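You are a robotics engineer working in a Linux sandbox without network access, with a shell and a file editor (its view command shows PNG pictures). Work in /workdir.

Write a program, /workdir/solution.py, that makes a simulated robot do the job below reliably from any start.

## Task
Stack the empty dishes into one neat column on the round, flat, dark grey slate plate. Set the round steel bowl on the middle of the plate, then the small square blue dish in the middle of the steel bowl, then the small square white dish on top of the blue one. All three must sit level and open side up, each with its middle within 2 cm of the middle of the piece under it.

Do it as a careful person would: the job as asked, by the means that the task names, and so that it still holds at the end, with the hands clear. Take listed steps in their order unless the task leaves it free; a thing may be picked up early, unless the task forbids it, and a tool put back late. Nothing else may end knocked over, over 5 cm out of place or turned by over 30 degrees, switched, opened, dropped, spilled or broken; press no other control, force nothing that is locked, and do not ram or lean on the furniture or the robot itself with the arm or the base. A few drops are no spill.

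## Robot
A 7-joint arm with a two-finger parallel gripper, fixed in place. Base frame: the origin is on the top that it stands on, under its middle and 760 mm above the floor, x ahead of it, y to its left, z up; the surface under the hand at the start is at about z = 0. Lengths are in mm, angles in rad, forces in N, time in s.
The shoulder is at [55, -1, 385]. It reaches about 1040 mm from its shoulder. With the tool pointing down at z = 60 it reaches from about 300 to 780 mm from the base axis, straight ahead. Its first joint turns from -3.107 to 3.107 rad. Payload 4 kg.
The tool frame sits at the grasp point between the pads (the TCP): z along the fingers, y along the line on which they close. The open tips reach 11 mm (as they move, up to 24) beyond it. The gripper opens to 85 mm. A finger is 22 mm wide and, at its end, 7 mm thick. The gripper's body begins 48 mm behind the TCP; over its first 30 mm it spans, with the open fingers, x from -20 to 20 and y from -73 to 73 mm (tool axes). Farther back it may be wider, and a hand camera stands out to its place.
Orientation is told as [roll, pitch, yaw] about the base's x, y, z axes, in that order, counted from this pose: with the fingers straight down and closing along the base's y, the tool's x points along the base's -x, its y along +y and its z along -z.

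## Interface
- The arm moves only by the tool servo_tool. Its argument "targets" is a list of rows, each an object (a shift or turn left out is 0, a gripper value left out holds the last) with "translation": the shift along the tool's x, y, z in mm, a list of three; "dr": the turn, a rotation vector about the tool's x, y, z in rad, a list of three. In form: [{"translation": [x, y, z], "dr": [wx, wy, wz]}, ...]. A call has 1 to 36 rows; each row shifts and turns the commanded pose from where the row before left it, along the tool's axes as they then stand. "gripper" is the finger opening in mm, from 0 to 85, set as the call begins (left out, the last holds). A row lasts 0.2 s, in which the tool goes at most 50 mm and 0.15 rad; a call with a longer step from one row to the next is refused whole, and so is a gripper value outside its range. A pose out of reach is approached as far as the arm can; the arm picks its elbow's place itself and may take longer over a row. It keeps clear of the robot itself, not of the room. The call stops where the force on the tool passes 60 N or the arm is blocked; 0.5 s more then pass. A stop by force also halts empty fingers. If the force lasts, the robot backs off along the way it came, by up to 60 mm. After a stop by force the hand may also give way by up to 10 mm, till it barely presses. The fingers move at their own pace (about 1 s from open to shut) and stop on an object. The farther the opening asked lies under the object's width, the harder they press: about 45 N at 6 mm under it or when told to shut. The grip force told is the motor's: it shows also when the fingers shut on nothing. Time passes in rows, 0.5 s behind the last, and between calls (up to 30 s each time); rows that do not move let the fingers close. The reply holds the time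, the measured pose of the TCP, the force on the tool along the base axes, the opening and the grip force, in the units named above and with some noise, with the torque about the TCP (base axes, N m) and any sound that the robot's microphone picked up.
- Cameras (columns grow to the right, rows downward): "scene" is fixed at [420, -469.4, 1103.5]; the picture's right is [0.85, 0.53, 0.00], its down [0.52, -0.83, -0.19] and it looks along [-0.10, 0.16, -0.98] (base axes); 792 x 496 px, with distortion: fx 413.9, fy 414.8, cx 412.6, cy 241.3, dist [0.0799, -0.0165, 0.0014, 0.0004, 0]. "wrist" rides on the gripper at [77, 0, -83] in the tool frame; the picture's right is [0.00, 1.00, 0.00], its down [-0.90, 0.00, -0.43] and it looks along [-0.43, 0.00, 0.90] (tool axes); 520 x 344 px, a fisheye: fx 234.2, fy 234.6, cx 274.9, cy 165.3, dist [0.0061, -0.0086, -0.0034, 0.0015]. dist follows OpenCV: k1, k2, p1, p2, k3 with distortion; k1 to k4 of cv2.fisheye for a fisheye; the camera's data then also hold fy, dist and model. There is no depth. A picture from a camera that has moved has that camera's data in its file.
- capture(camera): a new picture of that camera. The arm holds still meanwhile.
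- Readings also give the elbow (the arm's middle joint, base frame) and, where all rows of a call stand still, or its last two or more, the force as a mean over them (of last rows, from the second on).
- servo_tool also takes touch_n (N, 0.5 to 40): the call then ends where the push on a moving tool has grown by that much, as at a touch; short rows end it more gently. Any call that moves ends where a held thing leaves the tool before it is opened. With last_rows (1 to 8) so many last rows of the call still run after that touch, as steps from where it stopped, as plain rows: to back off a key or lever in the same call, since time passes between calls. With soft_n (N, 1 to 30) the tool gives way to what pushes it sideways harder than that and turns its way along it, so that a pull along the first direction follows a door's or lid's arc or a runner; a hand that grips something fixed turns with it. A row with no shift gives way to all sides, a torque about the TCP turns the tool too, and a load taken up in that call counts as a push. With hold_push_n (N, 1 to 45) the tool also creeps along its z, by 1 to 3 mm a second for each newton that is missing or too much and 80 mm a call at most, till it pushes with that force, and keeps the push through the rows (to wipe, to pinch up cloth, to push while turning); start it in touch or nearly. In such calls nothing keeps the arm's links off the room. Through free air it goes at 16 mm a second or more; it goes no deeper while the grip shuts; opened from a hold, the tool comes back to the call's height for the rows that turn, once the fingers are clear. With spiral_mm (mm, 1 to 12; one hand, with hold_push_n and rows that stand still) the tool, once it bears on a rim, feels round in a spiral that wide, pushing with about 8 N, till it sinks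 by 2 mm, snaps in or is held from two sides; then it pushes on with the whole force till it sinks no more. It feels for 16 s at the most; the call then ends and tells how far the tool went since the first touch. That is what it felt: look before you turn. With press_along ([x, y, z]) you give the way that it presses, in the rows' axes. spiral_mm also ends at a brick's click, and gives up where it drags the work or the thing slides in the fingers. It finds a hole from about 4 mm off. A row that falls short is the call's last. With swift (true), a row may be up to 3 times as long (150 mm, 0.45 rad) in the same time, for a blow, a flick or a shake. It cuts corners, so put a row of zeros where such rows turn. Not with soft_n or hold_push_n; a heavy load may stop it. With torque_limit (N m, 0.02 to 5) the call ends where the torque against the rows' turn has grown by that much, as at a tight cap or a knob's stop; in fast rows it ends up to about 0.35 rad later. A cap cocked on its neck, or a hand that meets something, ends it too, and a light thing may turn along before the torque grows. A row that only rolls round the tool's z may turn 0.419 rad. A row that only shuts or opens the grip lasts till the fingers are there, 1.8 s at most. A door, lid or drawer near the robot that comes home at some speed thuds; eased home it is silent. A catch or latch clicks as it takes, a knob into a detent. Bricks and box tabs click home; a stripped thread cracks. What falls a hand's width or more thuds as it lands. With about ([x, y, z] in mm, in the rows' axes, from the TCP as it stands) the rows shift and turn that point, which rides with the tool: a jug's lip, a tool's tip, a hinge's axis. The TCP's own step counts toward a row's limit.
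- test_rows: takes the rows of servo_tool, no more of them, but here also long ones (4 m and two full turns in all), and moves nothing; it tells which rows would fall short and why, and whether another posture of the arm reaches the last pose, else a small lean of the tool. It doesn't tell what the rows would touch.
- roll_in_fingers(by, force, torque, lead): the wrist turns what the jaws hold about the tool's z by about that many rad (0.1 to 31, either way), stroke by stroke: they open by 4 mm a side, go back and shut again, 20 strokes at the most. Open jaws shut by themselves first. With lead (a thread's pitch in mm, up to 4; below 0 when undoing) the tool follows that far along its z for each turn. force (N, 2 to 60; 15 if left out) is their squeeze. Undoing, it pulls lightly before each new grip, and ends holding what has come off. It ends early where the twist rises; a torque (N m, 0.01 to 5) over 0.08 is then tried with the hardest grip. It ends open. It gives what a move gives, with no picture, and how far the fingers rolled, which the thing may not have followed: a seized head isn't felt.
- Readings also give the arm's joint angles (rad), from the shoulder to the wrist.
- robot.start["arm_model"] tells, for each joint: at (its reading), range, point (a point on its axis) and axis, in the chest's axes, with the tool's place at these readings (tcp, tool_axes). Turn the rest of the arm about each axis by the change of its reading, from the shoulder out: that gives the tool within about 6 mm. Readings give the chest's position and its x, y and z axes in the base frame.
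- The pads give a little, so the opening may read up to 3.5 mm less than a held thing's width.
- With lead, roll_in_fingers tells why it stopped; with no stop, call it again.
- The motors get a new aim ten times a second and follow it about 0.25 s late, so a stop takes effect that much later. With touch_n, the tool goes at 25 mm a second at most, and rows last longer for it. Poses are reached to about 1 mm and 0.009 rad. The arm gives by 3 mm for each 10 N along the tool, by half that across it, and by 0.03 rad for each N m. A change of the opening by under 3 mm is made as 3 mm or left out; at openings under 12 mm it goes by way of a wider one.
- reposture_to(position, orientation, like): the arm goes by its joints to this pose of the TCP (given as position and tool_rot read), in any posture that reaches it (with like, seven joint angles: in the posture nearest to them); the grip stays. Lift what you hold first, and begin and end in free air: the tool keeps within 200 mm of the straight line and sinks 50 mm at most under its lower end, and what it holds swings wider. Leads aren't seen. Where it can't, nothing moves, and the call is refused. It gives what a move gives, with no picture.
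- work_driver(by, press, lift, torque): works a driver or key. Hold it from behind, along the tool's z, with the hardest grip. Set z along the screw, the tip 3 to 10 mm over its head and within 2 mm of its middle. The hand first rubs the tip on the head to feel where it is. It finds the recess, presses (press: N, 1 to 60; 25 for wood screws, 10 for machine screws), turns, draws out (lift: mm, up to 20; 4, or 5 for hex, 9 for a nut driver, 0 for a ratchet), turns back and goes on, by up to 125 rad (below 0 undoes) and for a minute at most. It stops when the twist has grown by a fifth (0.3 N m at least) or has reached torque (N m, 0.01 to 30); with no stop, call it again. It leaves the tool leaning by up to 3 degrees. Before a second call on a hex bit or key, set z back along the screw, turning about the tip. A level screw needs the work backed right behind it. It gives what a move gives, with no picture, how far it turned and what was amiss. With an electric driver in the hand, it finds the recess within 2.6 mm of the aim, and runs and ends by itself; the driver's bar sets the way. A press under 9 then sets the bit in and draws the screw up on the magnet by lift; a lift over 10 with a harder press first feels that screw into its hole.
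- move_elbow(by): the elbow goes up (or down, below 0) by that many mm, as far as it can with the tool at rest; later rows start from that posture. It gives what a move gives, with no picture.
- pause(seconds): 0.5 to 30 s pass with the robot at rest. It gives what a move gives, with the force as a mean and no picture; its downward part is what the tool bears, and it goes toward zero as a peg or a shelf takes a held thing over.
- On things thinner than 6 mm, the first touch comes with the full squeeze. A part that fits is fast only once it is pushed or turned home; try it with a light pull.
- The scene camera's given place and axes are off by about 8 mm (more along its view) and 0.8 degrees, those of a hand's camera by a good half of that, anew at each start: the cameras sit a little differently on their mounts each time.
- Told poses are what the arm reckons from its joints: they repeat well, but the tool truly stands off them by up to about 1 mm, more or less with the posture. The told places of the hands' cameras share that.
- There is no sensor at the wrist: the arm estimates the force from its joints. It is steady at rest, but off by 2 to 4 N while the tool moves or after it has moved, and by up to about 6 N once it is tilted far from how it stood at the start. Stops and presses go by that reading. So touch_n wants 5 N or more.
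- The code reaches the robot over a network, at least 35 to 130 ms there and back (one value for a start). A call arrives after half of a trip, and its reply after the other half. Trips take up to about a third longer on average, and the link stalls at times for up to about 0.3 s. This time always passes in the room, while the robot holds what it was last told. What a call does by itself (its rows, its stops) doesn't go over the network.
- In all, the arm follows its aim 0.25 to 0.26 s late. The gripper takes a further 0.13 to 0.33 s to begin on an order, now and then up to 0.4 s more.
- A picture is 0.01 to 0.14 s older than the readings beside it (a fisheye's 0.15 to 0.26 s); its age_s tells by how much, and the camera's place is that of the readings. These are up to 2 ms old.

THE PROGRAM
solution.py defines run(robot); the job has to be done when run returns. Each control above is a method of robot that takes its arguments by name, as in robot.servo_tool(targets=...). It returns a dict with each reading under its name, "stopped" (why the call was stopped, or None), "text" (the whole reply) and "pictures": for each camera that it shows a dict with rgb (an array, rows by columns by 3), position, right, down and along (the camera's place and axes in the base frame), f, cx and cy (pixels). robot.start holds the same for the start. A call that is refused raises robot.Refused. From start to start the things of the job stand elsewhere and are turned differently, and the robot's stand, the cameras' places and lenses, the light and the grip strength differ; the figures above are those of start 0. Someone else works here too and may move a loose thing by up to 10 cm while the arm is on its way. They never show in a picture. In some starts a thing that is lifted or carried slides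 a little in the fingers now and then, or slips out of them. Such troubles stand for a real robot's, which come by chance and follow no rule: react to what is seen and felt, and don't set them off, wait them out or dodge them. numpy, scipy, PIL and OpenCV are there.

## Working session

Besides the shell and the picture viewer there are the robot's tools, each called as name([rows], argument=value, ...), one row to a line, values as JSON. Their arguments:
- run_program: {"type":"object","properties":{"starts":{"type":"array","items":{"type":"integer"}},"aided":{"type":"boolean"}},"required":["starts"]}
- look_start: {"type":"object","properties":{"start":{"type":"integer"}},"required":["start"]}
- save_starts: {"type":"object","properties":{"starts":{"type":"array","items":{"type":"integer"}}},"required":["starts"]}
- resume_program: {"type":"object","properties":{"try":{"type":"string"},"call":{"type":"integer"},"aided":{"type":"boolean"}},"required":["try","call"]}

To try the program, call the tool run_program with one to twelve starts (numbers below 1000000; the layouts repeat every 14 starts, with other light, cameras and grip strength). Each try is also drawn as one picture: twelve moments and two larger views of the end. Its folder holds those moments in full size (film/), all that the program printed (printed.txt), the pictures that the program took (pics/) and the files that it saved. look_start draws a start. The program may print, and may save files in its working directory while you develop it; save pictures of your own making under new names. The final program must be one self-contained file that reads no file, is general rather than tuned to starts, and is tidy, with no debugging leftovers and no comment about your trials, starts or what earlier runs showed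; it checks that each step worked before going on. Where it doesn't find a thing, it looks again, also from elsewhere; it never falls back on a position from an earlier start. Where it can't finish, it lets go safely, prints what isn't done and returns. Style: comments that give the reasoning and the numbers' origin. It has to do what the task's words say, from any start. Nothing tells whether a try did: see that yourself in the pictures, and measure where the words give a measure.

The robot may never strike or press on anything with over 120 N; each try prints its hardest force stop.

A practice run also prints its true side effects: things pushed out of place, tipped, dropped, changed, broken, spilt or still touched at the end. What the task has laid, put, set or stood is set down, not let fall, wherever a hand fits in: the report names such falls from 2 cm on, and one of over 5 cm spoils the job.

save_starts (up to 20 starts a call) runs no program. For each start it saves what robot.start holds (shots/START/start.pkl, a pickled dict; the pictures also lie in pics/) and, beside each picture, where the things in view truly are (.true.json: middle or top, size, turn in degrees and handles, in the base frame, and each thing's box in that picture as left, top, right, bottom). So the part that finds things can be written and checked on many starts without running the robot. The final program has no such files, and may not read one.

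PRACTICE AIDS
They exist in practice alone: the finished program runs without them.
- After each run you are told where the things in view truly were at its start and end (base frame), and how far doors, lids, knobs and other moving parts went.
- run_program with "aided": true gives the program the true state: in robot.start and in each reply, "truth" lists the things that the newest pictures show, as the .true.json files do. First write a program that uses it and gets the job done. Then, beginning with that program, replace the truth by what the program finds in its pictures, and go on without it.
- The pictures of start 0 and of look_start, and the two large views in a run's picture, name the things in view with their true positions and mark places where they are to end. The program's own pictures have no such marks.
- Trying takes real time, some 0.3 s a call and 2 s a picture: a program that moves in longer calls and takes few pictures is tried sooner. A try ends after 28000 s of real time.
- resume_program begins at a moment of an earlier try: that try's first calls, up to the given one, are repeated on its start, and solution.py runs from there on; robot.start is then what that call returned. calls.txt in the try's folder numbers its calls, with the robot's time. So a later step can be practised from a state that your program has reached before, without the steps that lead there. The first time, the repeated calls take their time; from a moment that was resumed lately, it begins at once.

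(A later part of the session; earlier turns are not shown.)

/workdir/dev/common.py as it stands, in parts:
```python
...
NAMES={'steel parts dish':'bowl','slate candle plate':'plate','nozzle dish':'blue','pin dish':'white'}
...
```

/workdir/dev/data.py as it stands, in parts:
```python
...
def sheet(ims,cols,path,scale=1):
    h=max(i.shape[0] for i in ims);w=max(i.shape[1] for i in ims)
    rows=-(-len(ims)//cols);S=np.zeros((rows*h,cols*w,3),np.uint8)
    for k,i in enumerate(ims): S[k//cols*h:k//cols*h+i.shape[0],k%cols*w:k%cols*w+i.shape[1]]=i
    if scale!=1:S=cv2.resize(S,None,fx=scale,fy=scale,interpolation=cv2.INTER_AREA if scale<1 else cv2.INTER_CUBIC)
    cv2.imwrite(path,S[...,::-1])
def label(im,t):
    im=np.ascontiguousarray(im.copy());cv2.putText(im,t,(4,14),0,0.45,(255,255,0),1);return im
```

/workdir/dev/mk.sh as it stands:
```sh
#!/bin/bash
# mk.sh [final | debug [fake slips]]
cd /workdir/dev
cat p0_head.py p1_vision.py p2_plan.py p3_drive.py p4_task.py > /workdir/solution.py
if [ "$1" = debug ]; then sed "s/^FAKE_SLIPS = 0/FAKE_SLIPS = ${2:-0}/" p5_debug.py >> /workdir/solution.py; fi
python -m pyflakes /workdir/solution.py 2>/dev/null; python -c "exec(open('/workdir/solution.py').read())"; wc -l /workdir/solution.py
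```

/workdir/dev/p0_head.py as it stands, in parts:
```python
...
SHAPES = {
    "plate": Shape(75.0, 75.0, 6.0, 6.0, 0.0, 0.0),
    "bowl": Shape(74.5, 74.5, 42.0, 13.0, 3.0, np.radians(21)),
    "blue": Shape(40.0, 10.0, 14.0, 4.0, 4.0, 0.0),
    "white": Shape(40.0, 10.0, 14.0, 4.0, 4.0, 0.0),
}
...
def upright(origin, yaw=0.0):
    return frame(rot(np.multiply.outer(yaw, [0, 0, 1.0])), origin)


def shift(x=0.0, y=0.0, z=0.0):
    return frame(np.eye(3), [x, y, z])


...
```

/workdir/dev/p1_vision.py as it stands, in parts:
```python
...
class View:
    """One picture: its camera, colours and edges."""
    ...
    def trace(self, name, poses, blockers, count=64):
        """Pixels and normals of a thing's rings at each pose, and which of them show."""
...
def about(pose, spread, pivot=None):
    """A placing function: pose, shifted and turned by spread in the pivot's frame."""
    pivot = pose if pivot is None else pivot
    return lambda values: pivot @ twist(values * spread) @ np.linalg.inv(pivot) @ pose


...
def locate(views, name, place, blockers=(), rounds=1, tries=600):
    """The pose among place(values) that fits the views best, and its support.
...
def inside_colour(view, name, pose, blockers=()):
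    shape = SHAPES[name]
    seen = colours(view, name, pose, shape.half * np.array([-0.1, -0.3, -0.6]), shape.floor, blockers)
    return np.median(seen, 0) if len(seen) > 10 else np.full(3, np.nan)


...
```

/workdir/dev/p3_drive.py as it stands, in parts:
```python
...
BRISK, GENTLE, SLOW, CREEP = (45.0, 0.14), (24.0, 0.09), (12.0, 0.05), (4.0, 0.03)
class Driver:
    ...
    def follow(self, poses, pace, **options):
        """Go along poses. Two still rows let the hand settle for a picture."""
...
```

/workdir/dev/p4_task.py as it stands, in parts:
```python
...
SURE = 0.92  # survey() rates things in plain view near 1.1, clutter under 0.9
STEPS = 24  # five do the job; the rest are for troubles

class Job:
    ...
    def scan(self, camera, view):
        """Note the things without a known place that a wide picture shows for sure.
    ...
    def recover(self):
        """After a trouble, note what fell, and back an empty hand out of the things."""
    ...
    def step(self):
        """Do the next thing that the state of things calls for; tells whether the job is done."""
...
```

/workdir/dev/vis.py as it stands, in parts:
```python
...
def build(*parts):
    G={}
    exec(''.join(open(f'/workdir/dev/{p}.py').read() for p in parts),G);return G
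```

```bash
cd /workdir/dev; cat p5_debug.py; cat data.py vis.py
```

```text
# ======================= development wrapper (not part of the final program)
import pickle, time as _time
_N = {'steel parts dish': 'bowl', 'slate candle plate': 'plate', 'nozzle dish': 'blue', 'pin dish': 'white'}
FAKE_SLIPS = 0
QUIET = True


class Spy:
    def __init__(s, robot):
        s.r, s.start, s.Refused, s.truth, s.n, s.job = robot, robot.start, robot.Refused, {}, 0, None
        s.rng = np.random.default_rng(int(abs(robot.start['position'][0] * 1000 + robot.start['pictures']['scene']['position'][0] * 77)))
        s.slips = {'blue': FAKE_SLIPS, 'white': FAKE_SLIPS, 'bowl': FAKE_SLIPS // 3}
        s.see(robot.start)

    def see(s, r):
        s.truth.update({_N[x['name']]: x for x in r.get('truth', []) if x['name'] in _N})

    def __getattr__(s, k):
        return getattr(s.r, k)

    def capture(s, camera):
        r = s.r.capture(camera=camera); s.see(r); s.n += 1; j = s.job
        import sys
        f = sys._getframe(2); tag = f.f_code.co_name + '-' + f.f_back.f_code.co_name
        pickle.dump(dict(pic=r['pictures'][camera], truth=r.get('truth', []), pose=j.hand.pose, gap=j.hand.gap, tag=tag, held=j.held, hold=j.hold,
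                         at=dict(j.at), doubted=set(j.doubted), corr=j.correction, pal=dict(j.palettes)), open(f'snap_{s.n:03d}_{tag}.pkl', 'wb'))
        return r

    def servo_tool(s, targets, **kw):
        import sys
        j = s.job
        if j.held and s.slips[j.held] > 0 and sys._getframe(2).f_code.co_name == 'carry' and UNDER[j.held] in j.at:
            P = j.hand.pose; want = s.rng.uniform(15, 130); goal = j.seat(j.held)
            for k, row in enumerate(targets):
                P = P @ frame(rot(row['dr']), row['translation'])
                if apart(P @ j.hold, goal) < want:
                    s.slips[j.held] -= 1
                    if k: s.r.servo_tool(targets=targets[:k])
                    part = s.rng.uniform(0, 1)
                    s.r.servo_tool(targets=[{a: [part * x for x in b] for a, b in row.items()}])
                    r = s.r.servo_tool(targets=[STILL] * 3, gripper=14)
                    print(f'  FAKE SLIP {j.held} at {want:.0f}')
                    r = dict(s.r.servo_tool(targets=[{'translation': (j.hand.pose[2, :3] * 25).tolist()}, STILL]))
                    r['stopped'] = 'fake: the held thing left the tool'; r['finger_gap'] = 0.0
                    return r
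        return s.r.servo_tool(targets=targets, **kw)


def _err(job, name):
    x, P = job.robot.truth.get(name), job.at.get(name)
    if x is None or P is None:
        return 9 if P is None else 0, f'est {None if P is None else P[:3, 3]}'
    e = (P @ shift(z=SHAPES[name].height / 2))[:3, 3] - x['centre']
    dy = np.degrees(wrap(yaw_of(P) - np.radians(x['yaw']), np.pi / 2)) * (name in SQUARE)
    dt = np.degrees(tilt_of(P)) - x['tilt']
    return max(np.linalg.norm(e) / 4, abs(dy) / 4, abs(dt) / 5), f"true {x['centre']} tilt {x['tilt']} err {e} yaw {dy:.0f} tilt {dt:.0f}"


def _wrap(method, after):
    old = getattr(Job, method)

    def new(self, *a, **k):
        out = old(self, *a, **k); after(self, out, *a); return out
    setattr(Job, method, new)


def _spot(job, ok, name, views):
    bad, text = _err(job, name)
    if bad > 1 or not ok or not QUIET or len(views) > 1:
        print(f'  #{job.robot.n} spot', name, ok, len(views), text)


def _hold(job, view):
    bad, text = _err(job, job.held)
    if bad > 1 or not QUIET:
        print(f'  #{job.robot.n} hold', job.held, text)


_wrap('spot', _spot); _wrap('check_hold', _hold)
_wrap('search_room', lambda job, out, name: print('  searched room', name, _err(job, name)[1]))
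_oldre = Driver.reposture
Driver.reposture = lambda s, q: (print('  reposture', s.q, q), _oldre(s, q))[1]


def run(robot):
    np.set_printoptions(precision=1, suppress=True, linewidth=160)
    spy = Spy(robot); spy.job = Job(spy); t = _time.process_time()
    spy.job.run()
    print('END', [(k, v['centre'], v['tilt']) for k, v in spy.truth.items()], 'cpu %.0f' % (_time.process_time() - t))
import glob,pickle,os,numpy as np,cv2
from common import NAMES
def snaps(pattern='*',runs='01[01]_*'):
    for f in sorted(glob.glob(f'/workdir/runs/{runs}/snap_*{pattern}*.pkl')):
        d=pickle.load(open(f,'rb')); d['file']=f; d['run']=f.split('/')[-2]
        d['t']={NAMES[x['name']]:x for x in d['truth'] if x['name'] in NAMES}
        yield d
def sheet(ims,cols,path,scale=1):
    h=max(i.shape[0] for i in ims);w=max(i.shape[1] for i in ims)
    rows=-(-len(ims)//cols);S=np.zeros((rows*h,cols*w,3),np.uint8)
    for k,i in enumerate(ims): S[k//cols*h:k//cols*h+i.shape[0],k%cols*w:k%cols*w+i.shape[1]]=i
    if scale!=1:S=cv2.resize(S,None,fx=scale,fy=scale,interpolation=cv2.INTER_AREA if scale<1 else cv2.INTER_CUBIC)
    cv2.imwrite(path,S[...,::-1])
def label(im,t):
    im=np.ascontiguousarray(im.copy());cv2.putText(im,t,(4,14),0,0.45,(255,255,0),1);return im
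import numpy as np
def build(*parts):
    G={}
    exec(''.join(open(f'/workdir/dev/{p}.py').read() for p in parts),G);return G
```

```bash
cd /workdir/dev; sed -n 150,204p p4_task_aided.py; ls /workdir/runs | tail -20; ls /workdir
```

```text
        keep = hand.pose
        back = -hand.pose[:3, 0] * [1, 1, 0]
        spy = shift(*(50 * back / np.linalg.norm(back) + [0, 0, 30])) @ keep
        if hand.can_follow(spy[None]):
            hand.follow(spy, GENTLE)
            self.snap("spy_" + name)
            hand.follow(keep, GENTLE)
        self.snap("scene_" + name, "scene")
        off = np.r_[self.at[name][:2, 3] - (hand.pose @ hold)[:2, 3], 0]
        seat = shift(*(np.r_[self.goal(name)[:2, 3] - seat[:2, 3], 0] - off)) @ seat
        tool = seat @ np.linalg.inv(hold)
        hand.follow(np.array([shift(z=over[-1, 2, 3] - seat[2, 3]) @ tool, shift(z=14) @ tool]), (15, 0.05))
        self.snap("low_" + name)
        print("  down", hand.feel(shift(z=-8) @ tool, 6) - 8, hand.gap)
        hand.grip(RELEASE[name])
        self.held = None
        self.at[name] = seat
        here = hand.pose
        hand.follow(np.array([here @ along_wall(name, hold, 30), here @ shift(z=-LOOK_BACK)]), GENTLE)
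        self.snap("after_" + name)
        print("  after", self.info[name])

    def run(self):
        hand = self.hand
        if hand.pose[2, 3] < 300:
            hand.follow(shift(z=300 - hand.pose[2, 3]) @ hand.pose, BRISK)
        for height, heading in [(240, 1.2 * np.sign(hand.q[6])), (130, 0), (170, -1.2 * np.sign(hand.q[6]))]:
            hand.travel(self.view(self.at["plate"][:3, 3], height, heading), 85, self.others())
            self.snap("calib")
        for name in UNDER:
            for attempt in range(3):
                try:
                    self.move(name)
                    break
                except Trouble as t:
                    print("TROUBLE", t, hand.gap, hand.pose[:3, 3])
                    self.held = None
                    self.snap("trouble")
                    hand.grip(30)
                    try:
                        hand.follow(hand.pose @ shift(z=-80), GENTLE)
                    except Trouble as t:
                        print("again", t)
                    self.snap("trouble_back")
                    self.snap("trouble_scene", "scene")
                    print(self.info)
        hand.travel(self.view(self.at["plate"][:3, 3], 200, 0), 85, self.others())
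        self.snap("final")
        for k, v in self.info.items():
            print("END", k, v["centre"], v["yaw"], v["tilt"])


def run(robot):
    np.set_printoptions(precision=2, suppress=True, linewidth=160)
    Job(robot).run()
002_start18
003_start1
004_start1
005_start7
006_start7
010_start0
010_start11
010_start4
010_start7
011_start2
011_start3
011_start5
011_start6
011_start8
011_start9
dev
pics
runs
shots
solution.py
start0
```

```bash
cd /workdir/dev; python - <<'E'
s=open('p4_task.py').read()
s=s.replace('''    def run(self):
        self.scan("scene", View(self.robot.start["pictures"]["scene"]))
        troubled = False
        for _ in range(STEPS):
            try:
                if troubled:
                    troubled = False
                    self.recover()
                if self.step():
                    print("Done: bowl, blue dish and white dish are stacked on the plate.")
                    return
            except (Trouble, self.robot.Refused) as trouble:
                print("Trouble:", trouble)
                troubled, self.troubles = True, self.troubles + 1
''','''    def begin(self):
        """Note what the first picture shows, and raise the hand over the desk's clutter."""
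        self.scan("scene", View(self.robot.start["pictures"]["scene"]))
        self.hand.follow(shift(z=max(300 - self.hand.pose[2, 3], 1)) @ self.hand.pose, BRISK)

    def run(self):
        action = self.begin
        for _ in range(STEPS):
            try:
                if action():
                    print("Done: bowl, blue dish and white dish are stacked on the plate.")
                    return
                action = self.step
            except (Trouble, self.robot.Refused) as trouble:
                print("Trouble:", trouble)
                action, self.troubles = self.recover, self.troubles + 1
''').replace("STEPS = 24  # five do the job; the rest are for troubles","STEPS = 36  # six do the job; a trouble takes about three more")
open('p4_task.py','w').write(s)
E
./mk.sh debug
```

```text
1328 /workdir/solution.py
```

run_program(starts=[1,12], aided=true)

```text
start 1: the program ran to its end; ended at 633 s after 278 calls; force stops 0; side effects: none; picture: runs/012_start1/film.png
truly, at the start (base frame, mm): steel parts dish middle [622.0, 675.0, 21.0], turned 80.0 degrees; slate candle plate middle [442.0, 367.0, 3.0], turned 21.0 degrees; nozzle dish middle [223.0, 257.0, 7.0], turned -36.0 degrees; parts dish top [622.0, 675.0, 14.0], turned 80.0 degrees; pin dish middle [262.0, 127.0, 7.0], turned -65.0 degrees
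truly, at the end (base frame, mm): steel parts dish middle [441.0, 367.0, 27.0], turned 109.0 degrees; slate candle plate middle [442.0, 367.0, 3.0], turned 21.0 degrees; nozzle dish middle [224.0, 267.0, 7.0], turned -82.0 degrees; parts dish top [441.0, 367.0, 20.0], turned 109.0 degrees; pin dish middle [262.0, 127.0, 7.0], turned -65.0 degrees; kitchen scale tare button middle [303.0, -56.0, 19.0], slid to -0.0 (shut 0.0, open 2.0); kitchen scale middle [403.0, -78.0, 9.0], turned -135.0 degrees; kraft notebook middle [671.0, 243.0, 4.0], turned 142.0 degrees
truly, parts that move: dial turns from 0 (shut) to 355 (open) degrees: 0 at the start, 0 to 0 on the way, 0 at the end; spark wheel turns from 0 (shut) to 360 (open) degrees: 0 at the start, 0 to 0 on the way, 0 at the end; kitchen scale tare button slides from 0 (shut) to 2 (open) mm: -0 at the start, -0 to -0 on the way, -0 at the end; ultrasonic bath timer knob turns from 0 (shut) to 270 (open) degrees: 0 at the start, 0 to 0 on the way, 0 at the end; torch button slides from 0 (shut) to 2 (open) mm: -0 at the start, -0 to -0 on the way, -0 at the end
.0, 367.0, 27.0] tilt 0 err [ 0.8 -0.2  0. ] yaw 0 tilt 0
Trouble: the bowl is not where it was
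  #18 spot bowl True 2 true [441.0, 367.0, 27.0] tilt 0 err [0.1 0.3 0. ] yaw 0 tilt 0
  #22 spot bowl False 1 true [441.0, 367.0, 27.0] tilt 0 err [0.1 0.3 0. ] yaw 0 tilt 0
Trouble: the bowl is not where it was
  #26 spot bowl True 2 true [441.0, 367.0, 27.0] tilt 0 err [0.2 0.4 0. ] yaw 0 tilt 0
  #30 spot bowl False 1 true [441.0, 367.0, 27.0] tilt 0 err [0.2 0.4 0. ] yaw 0 tilt 0
Trouble: the bowl is not where it was
  #34 spot bowl True 2 true [441.0, 367.0, 27.0] tilt 0 err [0.5 0.1 0. ] yaw 0 tilt 0
  #35 spot white False 1 true [262.0, 127.0, 7.0] tilt 0 err [-1.4  3.   0. ] yaw 0 tilt 0
  #38 spot bowl False 1 true [441.0, 367.0, 27.0] tilt 0 err [0.5 0.1 0. ] yaw 0 tilt 0
Trouble: the bowl is not where it was
  #42 spot bowl True 2 true [441.0, 367.0, 27.0] tilt 0 err [ 0.3  0.3 -0. ] yaw 0 tilt 0
  #43 spot white False 1 true [262.0, 127.0, 7.0] tilt 0 err [-1.4  3.   0. ] yaw 0 tilt 0
  #46 spot bowl False 1 true [441.0, 367.0, 27.0] tilt 0 err [ 0.3  0.3 -0. ] yaw 0 tilt 0
Trouble: the bowl is not where it was
  #50 spot bowl True 2 true [441.0, 367.0, 27.0] tilt 0 err [ 0.6 -0.   0. ] yaw 0 tilt 0
  reposture [ 0.6  0.7 -0.6  2.2  0.8  0.6  1. ] [ 1.   0.6 -0.   2.2  0.   0.4  1.7]
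  #51 spot white False 1 true [262.0, 127.0, 7.0] tilt 0 err [-1.4  3.   0. ] yaw 0 tilt 0
  #54 spot bowl False 1 true [441.0, 367.0, 27.0] tilt 0 err [ 0.6 -0.   0. ] yaw 0 tilt 0
Trouble: the bowl is not where it was
  #58 spot bowl True 2 true [441.0, 367.0, 27.0] tilt 0 err [ 0.3  0.  -0. ] yaw 0 tilt 0
  #62 spot bowl False 1 true [441.0, 367.0, 27.0] tilt 0 err [ 0.3  0.  -0. ] yaw 0 tilt 0
Trouble: the bowl is not where it was
  #66 spot bowl True 2 true [441.0, 367.0, 27.0] tilt 0 err [0.4 0.2 0. ] yaw 0 tilt 0
  #68 spot blue True 1 true [221.0, 265.0, 7.0] tilt 0 err [1.3 4.3 0. ] yaw -1 tilt 0
  #70 spot bowl False 1 true [441.0, 367.0, 27.0] tilt 0 err [0.4 0.2 0. ] yaw 0 tilt 0
Trouble: the bowl is not where it was
  #74 spot bowl True 2 true [441.0, 367.0, 27.0] tilt 0 err [ 0.2 -0.1  0. ] yaw 0 tilt 0
  #78 spot bowl False 1 true [441.0, 367.0, 27.0] tilt 0 err [ 0.2 -0.1  0. ] yaw 0 tilt 0
Trouble: the bowl is not where it was
Not done: the bowl on the plate, the blue on the bowl, the white on the blue
END [('bowl', [441.0, 367.0, 27.0], 0), ('plate', [442.0, 367.0, 3.0], 0), ('blue', [223.0, 266.0, 22.0], 1), ('white', [262.0, 127.0, 7.0], 0)] cpu 281

start 12: the program ran to its end; ended at 556 s after 241 calls; force stops 0; side effects: none; picture: runs/012_start12/film.png
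truly, at the start (base frame, mm): steel parts dish middle [650.0, 614.0, 21.0], turned 111.0 degrees; slate candle plate middle [465.0, 433.0, 3.0], turned 93.0 degrees; nozzle dish middle [346.0, 286.0, 7.0], turned 29.0 degrees; parts dish top [650.0, 614.0, 14.0], turned 111.0 degrees; pin dish middle [285.0, 86.0, 7.0], turned 156.0 degrees
truly, at the end (base frame, mm): steel parts dish middle [466.0, 434.0, 27.0], turned 108.0 degrees; slate candle plate middle [465.0, 433.0, 3.0], turned 93.0 degrees; nozzle dish middle [356.0, 357.0, 7.0], turned 55.0 degrees; parts dish top [466.0, 434.0, 20.0], turned 108.0 degrees; pin dish middle [285.0, 86.0, 7.0], turned 156.0 degrees; kraft notebook middle [671.0, 243.0, 4.0], turned 142.0 degrees; kitchen scale tare button middle [303.0, -56.0, 19.0], slid to -0.0 (shut 0.0, open 2.0)
truly, parts that move: spark wheel turns from 0 (shut) to 360 (open) degrees: 0 at the start, 0 to 0 on the way, 0 at the end; torch button slides from 0 (shut) to 2 (open) mm: -0 at the start, -0 to -0 on the way, -0 at the end; kitchen scale tare button slides from 0 (shut) to 2 (open) mm: -0 at the start, -0 to -0 on the way, -0 at the end; dial turns from 0 (shut) to 355 (open) degrees: 0 at the start, 0 to 0 on the way, 0 at the end; spark wheel turns from 0 (shut) to 360 (open) degrees: 0 at the start, 0 to 0 on the way, 0 at the end; spark wheel turns from 0 (shut) to 360 (open) degrees: 0 at the start, 0 to 0 on the way, 0 at the end; ring box lid turns from 0 (shut) to 100 (open) degrees: -0 at the start, -0 to -0 on the way, -0 at the end
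true [466.0, 434.0, 27.0] tilt 0 err [ 1.2  0.  -0. ] yaw -0 tilt 0
  #42 spot bowl True 2 true [466.0, 434.0, 27.0] tilt 0 err [ 1.9 -0.4 -0. ] yaw -0 tilt 0
  #42 spot blue True 2 true [368.0, 371.0, 10.0] tilt 4 err [ 1.9  1.2 -3. ] yaw -0 tilt -4
  #44 spot blue True 1 true [368.0, 371.0, 10.0] tilt 4 err [ 3.8  0.4 -3. ] yaw -1 tilt -4
Trouble: stopped in row 5: the held thing left the tool; the commanded pose is now the measured one
  #47 spot bowl True 2 true [466.0, 434.0, 27.0] tilt 0 err [ 2.  -0.5  0. ] yaw -0 tilt 0
  #47 spot blue True 2 true [356.0, 373.0, 7.0] tilt 0 err [2.  0.3 0. ] yaw -0 tilt 0
  #48 spot blue True 1 true [356.0, 373.0, 7.0] tilt 0 err [4.3 1.6 0. ] yaw -0 tilt 0
  #49 spot blue True 1 true [356.0, 373.0, 7.0] tilt 0 err [3.9 1.9 0. ] yaw -0 tilt 0
Trouble: stopped in row 5: the held thing left the tool; the commanded pose is now the measured one
  #52 spot bowl True 2 true [466.0, 434.0, 27.0] tilt 0 err [ 1.9 -0.8  0. ] yaw -0 tilt 0
  #52 spot blue True 2 true [361.0, 362.0, 7.0] tilt 0 err [0.9 3.  0. ] yaw -0 tilt 0
  #54 spot blue True 1 true [361.0, 362.0, 7.0] tilt 0 err [3.3 3.  0. ] yaw 1 tilt 0
Trouble: stopped in row 10: the held thing left the tool; the commanded pose is now the measured one
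  #57 spot bowl True 2 true [466.0, 434.0, 27.0] tilt 0 err [ 1.3 -0.   0. ] yaw -0 tilt 0
  #57 spot blue True 2 true [419.0, 394.0, 55.0] tilt 0 err [ 0.2  0.7 -3.7] yaw 1 tilt 3
  #58 spot blue True 1 true [419.0, 394.0, 55.0] tilt 0 err [ 2.2 -0.4 -4.9] yaw 1 tilt 3
  #59 spot blue True 1 true [419.0, 394.0, 55.0] tilt 0 err [ 1.9 -0.8 -4.4] yaw 1 tilt 3
  #61 spot bowl False 1 true [466.0, 434.0, 27.0] tilt 0 err [1.9 0.5 0. ] yaw -0 tilt 0
Trouble: the bowl is not where it was
  #63 spot blue True 1 true [360.0, 363.0, 7.0] tilt 0 err [4.  1.7 0. ] yaw -0 tilt 0
  #65 spot blue False 2 true [360.0, 363.0, 7.0] tilt 0 err [4.  1.7 0. ] yaw -0 tilt 0
  #65 spot bowl True 2 true [466.0, 434.0, 27.0] tilt 0 err [ 1.1 -0.2  0. ] yaw -0 tilt 0
Trouble: stopped in row 5: the held thing left the tool; the commanded pose is now the measured one
  #70 spot bowl True 2 true [466.0, 434.0, 27.0] tilt 0 err [ 1.9 -0.6  0. ] yaw -0 tilt 0
  #70 spot blue True 2 true [356.0, 357.0, 7.0] tilt 0 err [ 1.6  0.2 -3.8] yaw -1 tilt 5
Not done: the blue on the bowl, the white on the blue
END [('bowl', [466.0, 434.0, 27.0], 0), ('plate', [465.0, 433.0, 3.0], 0), ('blue', [356.0, 357.0, 7.0], 0), ('white', [285.0, 86.0, 7.0], 0)] cpu 297
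```

```bash
cd /workdir/runs; head -30 012_start1/printed.txt; echo ------; head -60 012_start12/printed.txt; ls 012_start1 | head -40
```

```text
  reposture [ 1.2  0.9  0.7  1.6 -0.7  1.  -0.7] [ 0.8  0.8  0.   1.5 -0.   0.8 -1.2]
  #14 spot bowl False 1 true [441.0, 367.0, 27.0] tilt 0 err [ 0.8 -0.2  0. ] yaw 0 tilt 0
Trouble: the bowl is not where it was
  #18 spot bowl True 2 true [441.0, 367.0, 27.0] tilt 0 err [0.1 0.3 0. ] yaw 0 tilt 0
  #22 spot bowl False 1 true [441.0, 367.0, 27.0] tilt 0 err [0.1 0.3 0. ] yaw 0 tilt 0
Trouble: the bowl is not where it was
  #26 spot bowl True 2 true [441.0, 367.0, 27.0] tilt 0 err [0.2 0.4 0. ] yaw 0 tilt 0
  #30 spot bowl False 1 true [441.0, 367.0, 27.0] tilt 0 err [0.2 0.4 0. ] yaw 0 tilt 0
Trouble: the bowl is not where it was
  #34 spot bowl True 2 true [441.0, 367.0, 27.0] tilt 0 err [0.5 0.1 0. ] yaw 0 tilt 0
  #35 spot white False 1 true [262.0, 127.0, 7.0] tilt 0 err [-1.4  3.   0. ] yaw 0 tilt 0
  #38 spot bowl False 1 true [441.0, 367.0, 27.0] tilt 0 err [0.5 0.1 0. ] yaw 0 tilt 0
Trouble: the bowl is not where it was
  #42 spot bowl True 2 true [441.0, 367.0, 27.0] tilt 0 err [ 0.3  0.3 -0. ] yaw 0 tilt 0
  #43 spot white False 1 true [262.0, 127.0, 7.0] tilt 0 err [-1.4  3.   0. ] yaw 0 tilt 0
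  #46 spot bowl False 1 true [441.0, 367.0, 27.0] tilt 0 err [ 0.3  0.3 -0. ] yaw 0 tilt 0
Trouble: the bowl is not where it was
  #50 spot bowl True 2 true [441.0, 367.0, 27.0] tilt 0 err [ 0.6 -0.   0. ] yaw 0 tilt 0
  reposture [ 0.6  0.7 -0.6  2.2  0.8  0.6  1. ] [ 1.   0.6 -0.   2.2  0.   0.4  1.7]
  #51 spot white False 1 true [262.0, 127.0, 7.0] tilt 0 err [-1.4  3.   0. ] yaw 0 tilt 0
  #54 spot bowl False 1 true [441.0, 367.0, 27.0] tilt 0 err [ 0.6 -0.   0. ] yaw 0 tilt 0
Trouble: the bowl is not where it was
  #58 spot bowl True 2 true [441.0, 367.0, 27.0] tilt 0 err [ 0.3  0.  -0. ] yaw 0 tilt 0
  #62 spot bowl False 1 true [441.0, 367.0, 27.0] tilt 0 err [ 0.3  0.  -0. ] yaw 0 tilt 0
Trouble: the bowl is not where it was
  #66 spot bowl True 2 true [441.0, 367.0, 27.0] tilt 0 err [0.4 0.2 0. ] yaw 0 tilt 0
  #68 spot blue True 1 true [221.0, 265.0, 7.0] tilt 0 err [1.3 4.3 0. ] yaw -1 tilt 0
  #70 spot bowl False 1 true [441.0, 367.0, 27.0] tilt 0 err [0.4 0.2 0. ] yaw 0 tilt 0
Trouble: the bowl is not where it was
  #74 spot bowl True 2 true [441.0, 367.0, 27.0] tilt 0 err [ 0.2 -0.1  0. ] yaw 0 tilt 0
------
  #13 spot bowl False 1 true [466.0, 434.0, 27.0] tilt 0 err [ 1.4 -0.5  0. ] yaw -0 tilt 0
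  #17 spot bowl False 1 true [466.0, 434.0, 27.0] tilt 0 err [ 2.1 -1.5  0. ] yaw -0 tilt 0
Trouble: the bowl is not where it was
  #21 spot blue False 2 true [346.0, 287.0, 7.0] tilt 0 err [-0.1  3.9  0. ] yaw 0 tilt 0
  #21 spot bowl True 2 true [466.0, 434.0, 27.0] tilt 0 err [ 1.4 -0.4  0. ] yaw -0 tilt 0
  #22 spot blue True 1 true [346.0, 287.0, 7.0] tilt 0 err [2.8 3.4 0. ] yaw -0 tilt 0
  #22 spot bowl False 1 true [466.0, 434.0, 27.0] tilt 0 err [ 1.4 -0.4  0. ] yaw -0 tilt 0
  #23 spot blue True 1 true [346.0, 287.0, 7.0] tilt 0 err [2.2 3.5 0. ] yaw -0 tilt 0
  #25 spot bowl False 1 true [466.0, 434.0, 27.0] tilt 0 err [ 1.4 -0.4  0. ] yaw -0 tilt 0
Trouble: the bowl is not where it was
  #29 spot blue False 2 true [348.0, 288.0, 7.0] tilt 0 err [1.5 2.8 0. ] yaw -0 tilt 0
  #29 spot bowl True 2 true [466.0, 434.0, 27.0] tilt 0 err [ 1.2 -0.5  0. ] yaw -0 tilt 0
  #31 spot blue True 1 true [348.0, 288.0, 7.0] tilt 0 err [ 0.4  0.1 -1.7] yaw -1 tilt 6
Trouble: stopped in row 13: the held thing left the tool; the commanded pose is now the measured one
  #34 spot bowl True 2 true [466.0, 434.0, 27.0] tilt 0 err [ 1.2 -0.  -0. ] yaw -0 tilt 0
  #34 spot blue True 2 true [381.0, 364.0, 10.0] tilt 5 err [ 8.9  7.2 -3. ] yaw -0 tilt -5
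  #35 spot blue True 1 true [381.0, 364.0, 10.0] tilt 5 err [ 4.   2.1 -3. ] yaw -0 tilt -5
  #36 spot blue True 1 true [381.0, 364.0, 10.0] tilt 5 err [ 3.5  2.3 -3. ] yaw 0 tilt -5
  #38 spot bowl False 1 true [466.0, 434.0, 27.0] tilt 0 err [ 1.6 -0.8 -0. ] yaw -0 tilt 0
Trouble: the bowl is not where it was
Trouble: stopped in row 8: the held thing left the tool; the commanded pose is now the measured one
  #40 spot bowl True 2 true [466.0, 434.0, 27.0] tilt 0 err [ 1.2  0.  -0. ] yaw -0 tilt 0
  #42 spot bowl True 2 true [466.0, 434.0, 27.0] tilt 0 err [ 1.9 -0.4 -0. ] yaw -0 tilt 0
  #42 spot blue True 2 true [368.0, 371.0, 10.0] tilt 4 err [ 1.9  1.2 -3. ] yaw -0 tilt -4
  #44 spot blue True 1 true [368.0, 371.0, 10.0] tilt 4 err [ 3.8  0.4 -3. ] yaw -1 tilt -4
Trouble: stopped in row 5: the held thing left the tool; the commanded pose is now the measured one
  #47 spot bowl True 2 true [466.0, 434.0, 27.0] tilt 0 err [ 2.  -0.5  0. ] yaw -0 tilt 0
  #47 spot blue True 2 true [356.0, 373.0, 7.0] tilt 0 err [2.  0.3 0. ] yaw -0 tilt 0
  #48 spot blue True 1 true [356.0, 373.0, 7.0] tilt 0 err [4.3 1.6 0. ] yaw -0 tilt 0
  #49 spot blue True 1 true [356.0, 373.0, 7.0] tilt 0 err [3.9 1.9 0. ] yaw -0 tilt 0
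Trouble: stopped in row 5: the held thing left the tool; the commanded pose is now the measured one
  #52 spot bowl True 2 true [466.0, 434.0, 27.0] tilt 0 err [ 1.9 -0.8  0. ] yaw -0 tilt 0
  #52 spot blue True 2 true [361.0, 362.0, 7.0] tilt 0 err [0.9 3.  0. ] yaw -0 tilt 0
  #54 spot blue True 1 true [361.0, 362.0, 7.0] tilt 0 err [3.3 3.  0. ] yaw 1 tilt 0
Trouble: stopped in row 10: the held thing left the tool; the commanded pose is now the measured one
  #57 spot bowl True 2 true [466.0, 434.0, 27.0] tilt 0 err [ 1.3 -0.   0. ] yaw -0 tilt 0
  #57 spot blue True 2 true [419.0, 394.0, 55.0] tilt 0 err [ 0.2  0.7 -3.7] yaw 1 tilt 3
  #58 spot blue True 1 true [419.0, 394.0, 55.0] tilt 0 err [ 2.2 -0.4 -4.9] yaw 1 tilt 3
  #59 spot blue True 1 true [419.0, 394.0, 55.0] tilt 0 err [ 1.9 -0.8 -4.4] yaw 1 tilt 3
  #61 spot bowl False 1 true [466.0, 434.0, 27.0] tilt 0 err [1.9 0.5 0. ] yaw -0 tilt 0
Trouble: the bowl is not where it was
  #63 spot blue True 1 true [360.0, 363.0, 7.0] tilt 0 err [4.  1.7 0. ] yaw -0 tilt 0
  #65 spot blue False 2 true [360.0, 363.0, 7.0] tilt 0 err [4.  1.7 0. ] yaw -0 tilt 0
  #65 spot bowl True 2 true [466.0, 434.0, 27.0] tilt 0 err [ 1.1 -0.2  0. ] yaw -0 tilt 0
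Trouble: stopped in row 5: the held thing left the tool; the commanded pose is now the measured one
  #70 spot bowl True 2 true [466.0, 434.0, 27.0] tilt 0 err [ 1.9 -0.6  0. ] yaw -0 tilt 0
  #70 spot blue True 2 true [356.0, 357.0, 7.0] tilt 0 err [ 1.6  0.2 -3.8] yaw -1 tilt 5
Not done: the blue on the bowl, the white on the blue
END [('bowl', [466.0, 434.0, 27.0], 0), ('plate', [465.0, 433.0, 3.0], 0), ('blue', [356.0, 357.0, 7.0], 0), ('white', [285.0, 86.0, 7.0], 0)] cpu 297
calls.txt
film
film.png
pics
printed.txt
snap_001_look_down_on-calibrate.pkl
snap_002_look_down_on-calibrate.pkl
snap_003_look_down_on-calibrate.pkl
snap_004_calibrate-step.pkl
snap_005_pick-step.pkl
snap_006_pick-step.pkl
snap_007_check_hold-new.pkl
snap_008_check_hold-new.pkl
snap_009_check_hold-new.pkl
snap_010_set_down-step.pkl
snap_011_pick-step.pkl
snap_012_pick-step.pkl
snap_013_check_hold-new.pkl
snap_014_check_hold-new.pkl
snap_015_check_hold-new.pkl
snap_016_set_down-put_back.pkl
snap_017_look_down_on-find.pkl
snap_018_look_down_on-find.pkl
snap_019_pick-step.pkl
snap_020_pick-step.pkl
snap_021_check_hold-new.pkl
snap_022_check_hold-new.pkl
snap_023_check_hold-new.pkl
snap_024_set_down-put_back.pkl
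snap_025_look_down_on-find.pkl
snap_026_look_down_on-find.pkl
snap_027_pick-step.pkl
snap_028_pick-step.pkl
snap_029_check_hold-new.pkl
snap_030_check_hold-new.pkl
snap_031_check_hold-new.pkl
snap_032_set_down-put_back.pkl
snap_033_look_down_on-find.pkl
snap_034_look_down_on-find.pkl
snap_035_pick-step.pkl
```

View /workdir/runs/012_start12/film.png

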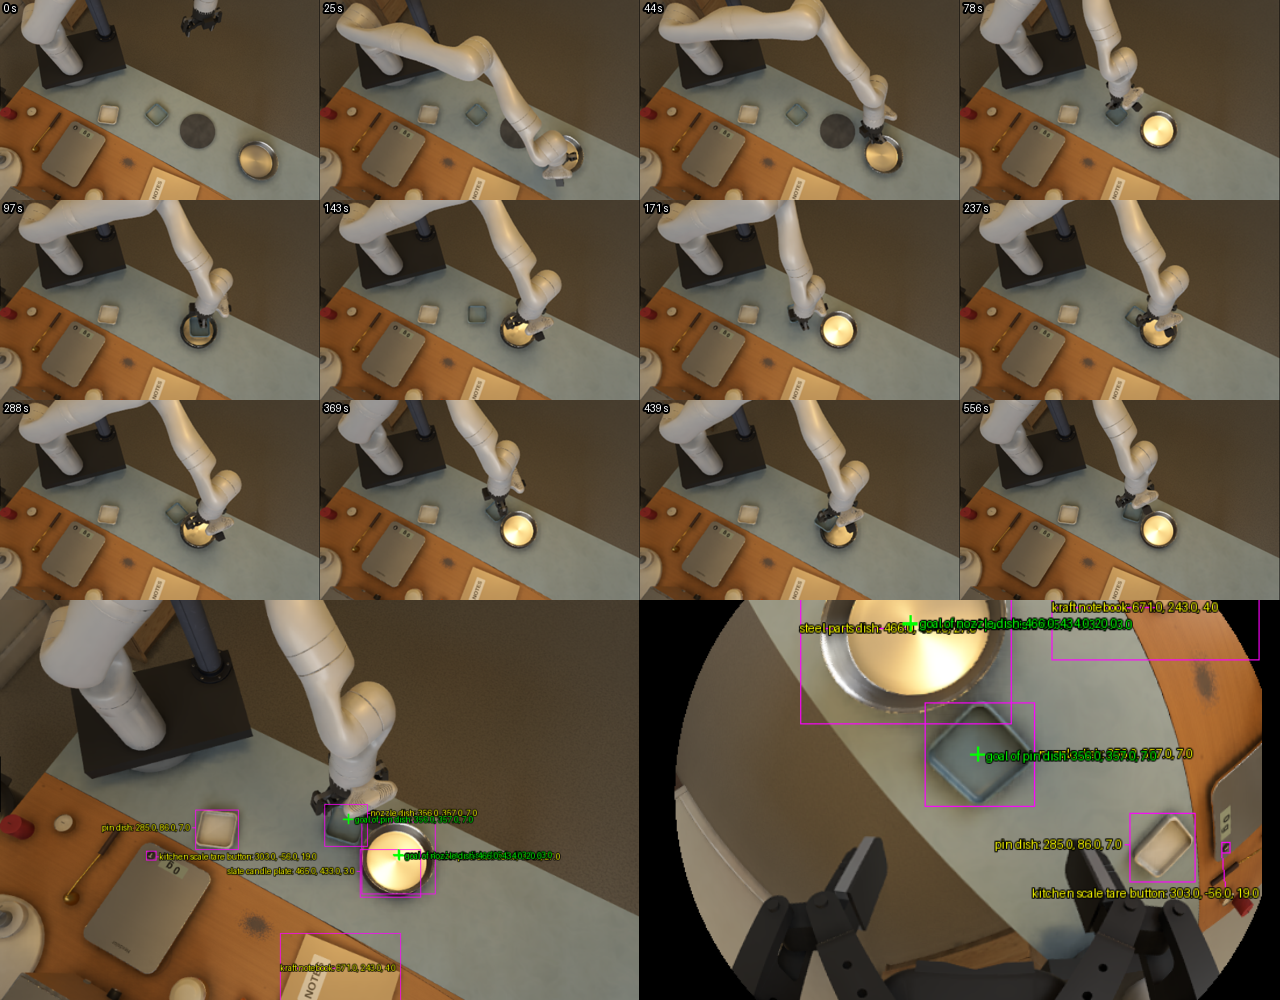

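```bash
cd /workdir/dev; cat > show.py <<'E'
import sys,glob,pickle,numpy as np,cv2
from vis import build
from data import sheet,label
from common import NAMES
G=build('p0_head','p1_vision','p2_plan','p3_drive','p4_task'); globals().update({k:v for k,v in G.items() if k[0]!='_'})
def load(run,n):
    f=glob.glob(f'/workdir/runs/{run}/snap_{n:03d}_*.pkl')[0]; d=pickle.load(open(f,'rb')); d['file']=f
    d['t']={NAMES[x['name']]:x for x in d['truth'] if x['name'] in NAMES}
    d['view']=View(d['pic'],d['corr'],d['pose'],d['gap']) if d['pic']['model']=='fisheye' else View(d['pic'])
    return d
def true_pose(x,name):
    return upright(np.array(x['centre'])-[0,0,SHAPES[name].height/2],np.radians(x['yaw']))
def draw(d,at=None,s=2):
    v=d['view']; at=d['at'] if at is None else at
    im=cv2.resize(d['pic']['rgb'],None,fx=s,fy=s,interpolation=cv2.INTER_CUBIC)
    for name,P in at.items():
        uv,n,sh=v.trace(name,P[None],[(k,p) for k,p in at.items() if k!=name])
        for u in uv[0][sh[0]]: cv2.circle(im,(int(u.real*s+s/2),int(u.imag*s+s/2)),1,{'plate':(255,0,255),'bowl':(255,0,0),'blue':(0,255,255),'white':(0,255,0)}[name],-1)
    return label(im,d['file'].split('runs/')[1])
if __name__=='__main__':
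    ims=[]
    for a in sys.argv[1:]:
        run,ns=a.split(':')
        for n in ns.split(','):
            d=load(run,int(n)); at=dict(d['at'])
            if d['held']: at[d['held']]=d['pose']@d['hold']
            ims.append(draw(d,at))
    sheet(ims,2 if len(ims)<=4 else 3,'/tmp/s.png',1 if len(ims)<=2 else 0.75 if len(ims)<=4 else 0.6)
E
python show.py 012_start1:14,35 012_start12:17,21
```

```text
(no output)
```

View /tmp/s.png

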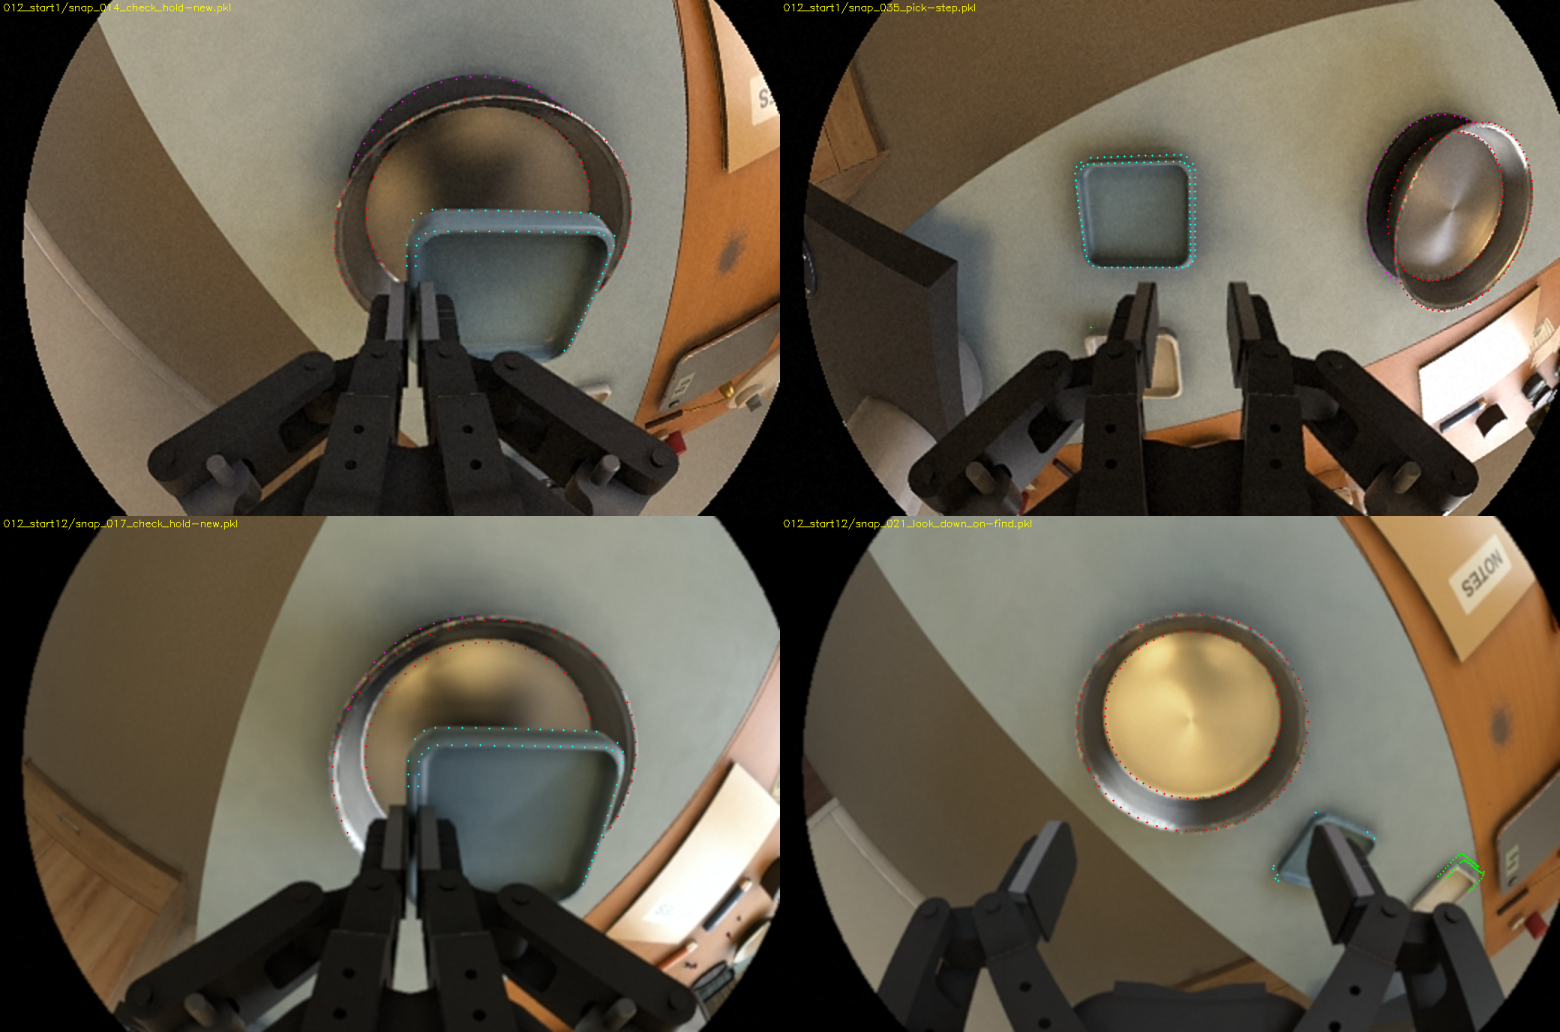

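```bash
cd /workdir/dev; cat > t3.py <<'E'
from show import *
for run,n in [('012_start1',14),('012_start12',17),('012_start12',13),('012_start12',22)]:
    d=load(run,n); at=dict(d['at'])
    if d['held']: at[d['held']]=d['pose']@d['hold']
    bl=[(k,p) for k,p in at.items() if k!='bowl']
    P,s=locate([d['view']],'bowl',about(at['bowl'],[4,4,0,0,0,0]),bl)
    print(run,n,P[:3,3],s,inside_colour(d['view'],'bowl',P,bl)-d['pal']['wrist'][0])
E
python t3.py; sed -n 95,200p ../runs/012_start12/calls.txt | cut -c1-200
```

```text
012_start1 14 [441.79628456 367.12032769   6.        ] 0.5658598802017477 [-0.0343647   0.15416889  0.03871122]
012_start12 17 [467.77133542 433.7819319    6.        ] 0.5263481017260967 [0.05537128 0.21713369 0.03478438]
012_start12 13 [467.87933703 433.35707372   6.        ] 0.4679474864912042 [0.11308002 0.19856374 0.03799735]
012_start12 22 [467.59737681 434.0066446    6.        ] 0.5151429483894145 [0.1052866  0.21742599 0.02902357]
95 192.0 s capture
96 210.4 s test_rows
97 212.3 s servo_tool
98 212.3 s capture
99 217.9 s servo_tool
100 217.9 s capture
101 221.0 s servo_tool
102 224.5 s servo_tool
103 226.1 s servo_tool
104 227.4 s servo_tool
105 227.4 s capture
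106 227.9 s test_rows
107 230.8 s servo_tool
108 230.8 s test_rows
109 233.4 s servo_tool
110 233.4 s capture
111 233.6 s test_rows
112 237.3 s servo_tool
113 237.3 s capture
114 257.4 s test_rows
115 259.5 s servo_tool
116 259.6 s capture
117 264.9 s servo_tool
118 264.9 s capture
119 267.9 s servo_tool
120 271.5 s servo_tool
121 273.0 s servo_tool
122 274.8 s servo_tool
123 274.8 s capture
124 275.3 s test_rows
125 278.4 s servo_tool
126 278.4 s capture
127 280.4 s test_rows
128 282.4 s servo_tool
129 282.5 s test_rows
130 284.6 s servo_tool
131 284.7 s capture
132 284.9 s test_rows
133 288.4 s servo_tool
134 288.4 s capture
135 303.4 s test_rows
136 304.9 s servo_tool
137 304.9 s capture
138 305.1 s test_rows
139 308.8 s servo_tool
140 308.9 s capture
141 326.6 s test_rows
142 329.7 s servo_tool
143 329.8 s capture
144 335.0 s servo_tool
145 335.0 s capture
146 337.5 s servo_tool
147 341.1 s servo_tool
148 341.8 s servo_tool
149 343.3 s servo_tool
150 344.9 s servo_tool
151 344.9 s capture
152 345.4 s test_rows
153 346.7 s servo_tool
154 346.8 s test_rows
155 348.3 s servo_tool
156 348.3 s capture
157 348.5 s test_rows
158 352.2 s servo_tool
159 352.3 s capture
160 368.7 s test_rows
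161 371.8 s servo_tool
162 371.9 s capture
163 376.7 s servo_tool
164 376.7 s capture
165 379.8 s servo_tool
166 383.3 s servo_tool
167 384.8 s servo_tool
168 386.4 s servo_tool
169 386.4 s capture
170 386.9 s test_rows
171 388.3 s servo_tool
172 388.4 s test_rows
173 391.5 s servo_tool
174 391.6 s capture
175 391.7 s test_rows
176 395.5 s servo_tool
177 395.5 s capture
178 414.5 s test_rows
179 416.0 s servo_tool
180 416.1 s capture
181 421.5 s servo_tool
182 421.5 s capture
183 424.0 s servo_tool
184 427.5 s servo_tool
185 428.9 s servo_tool
186 430.2 s servo_tool
187 430.2 s capture
188 430.7 s test_rows
189 433.0 s servo_tool
190 433.1 s test_rows
191 435.4 s servo_tool
192 435.4 s capture
193 435.6 s test_rows
194 439.3 s servo_tool
195 439.3 s capture
196 456.4 s test_rows
197 461.3 s servo_tool
198 461.4 s capture
199 465.8 s servo_tool
200 465.8 s capture
```

```bash
cd /workdir/dev; python show.py 012_start12:32,34,37,42,45,47,50,52,57
```

```text
(no output)
```

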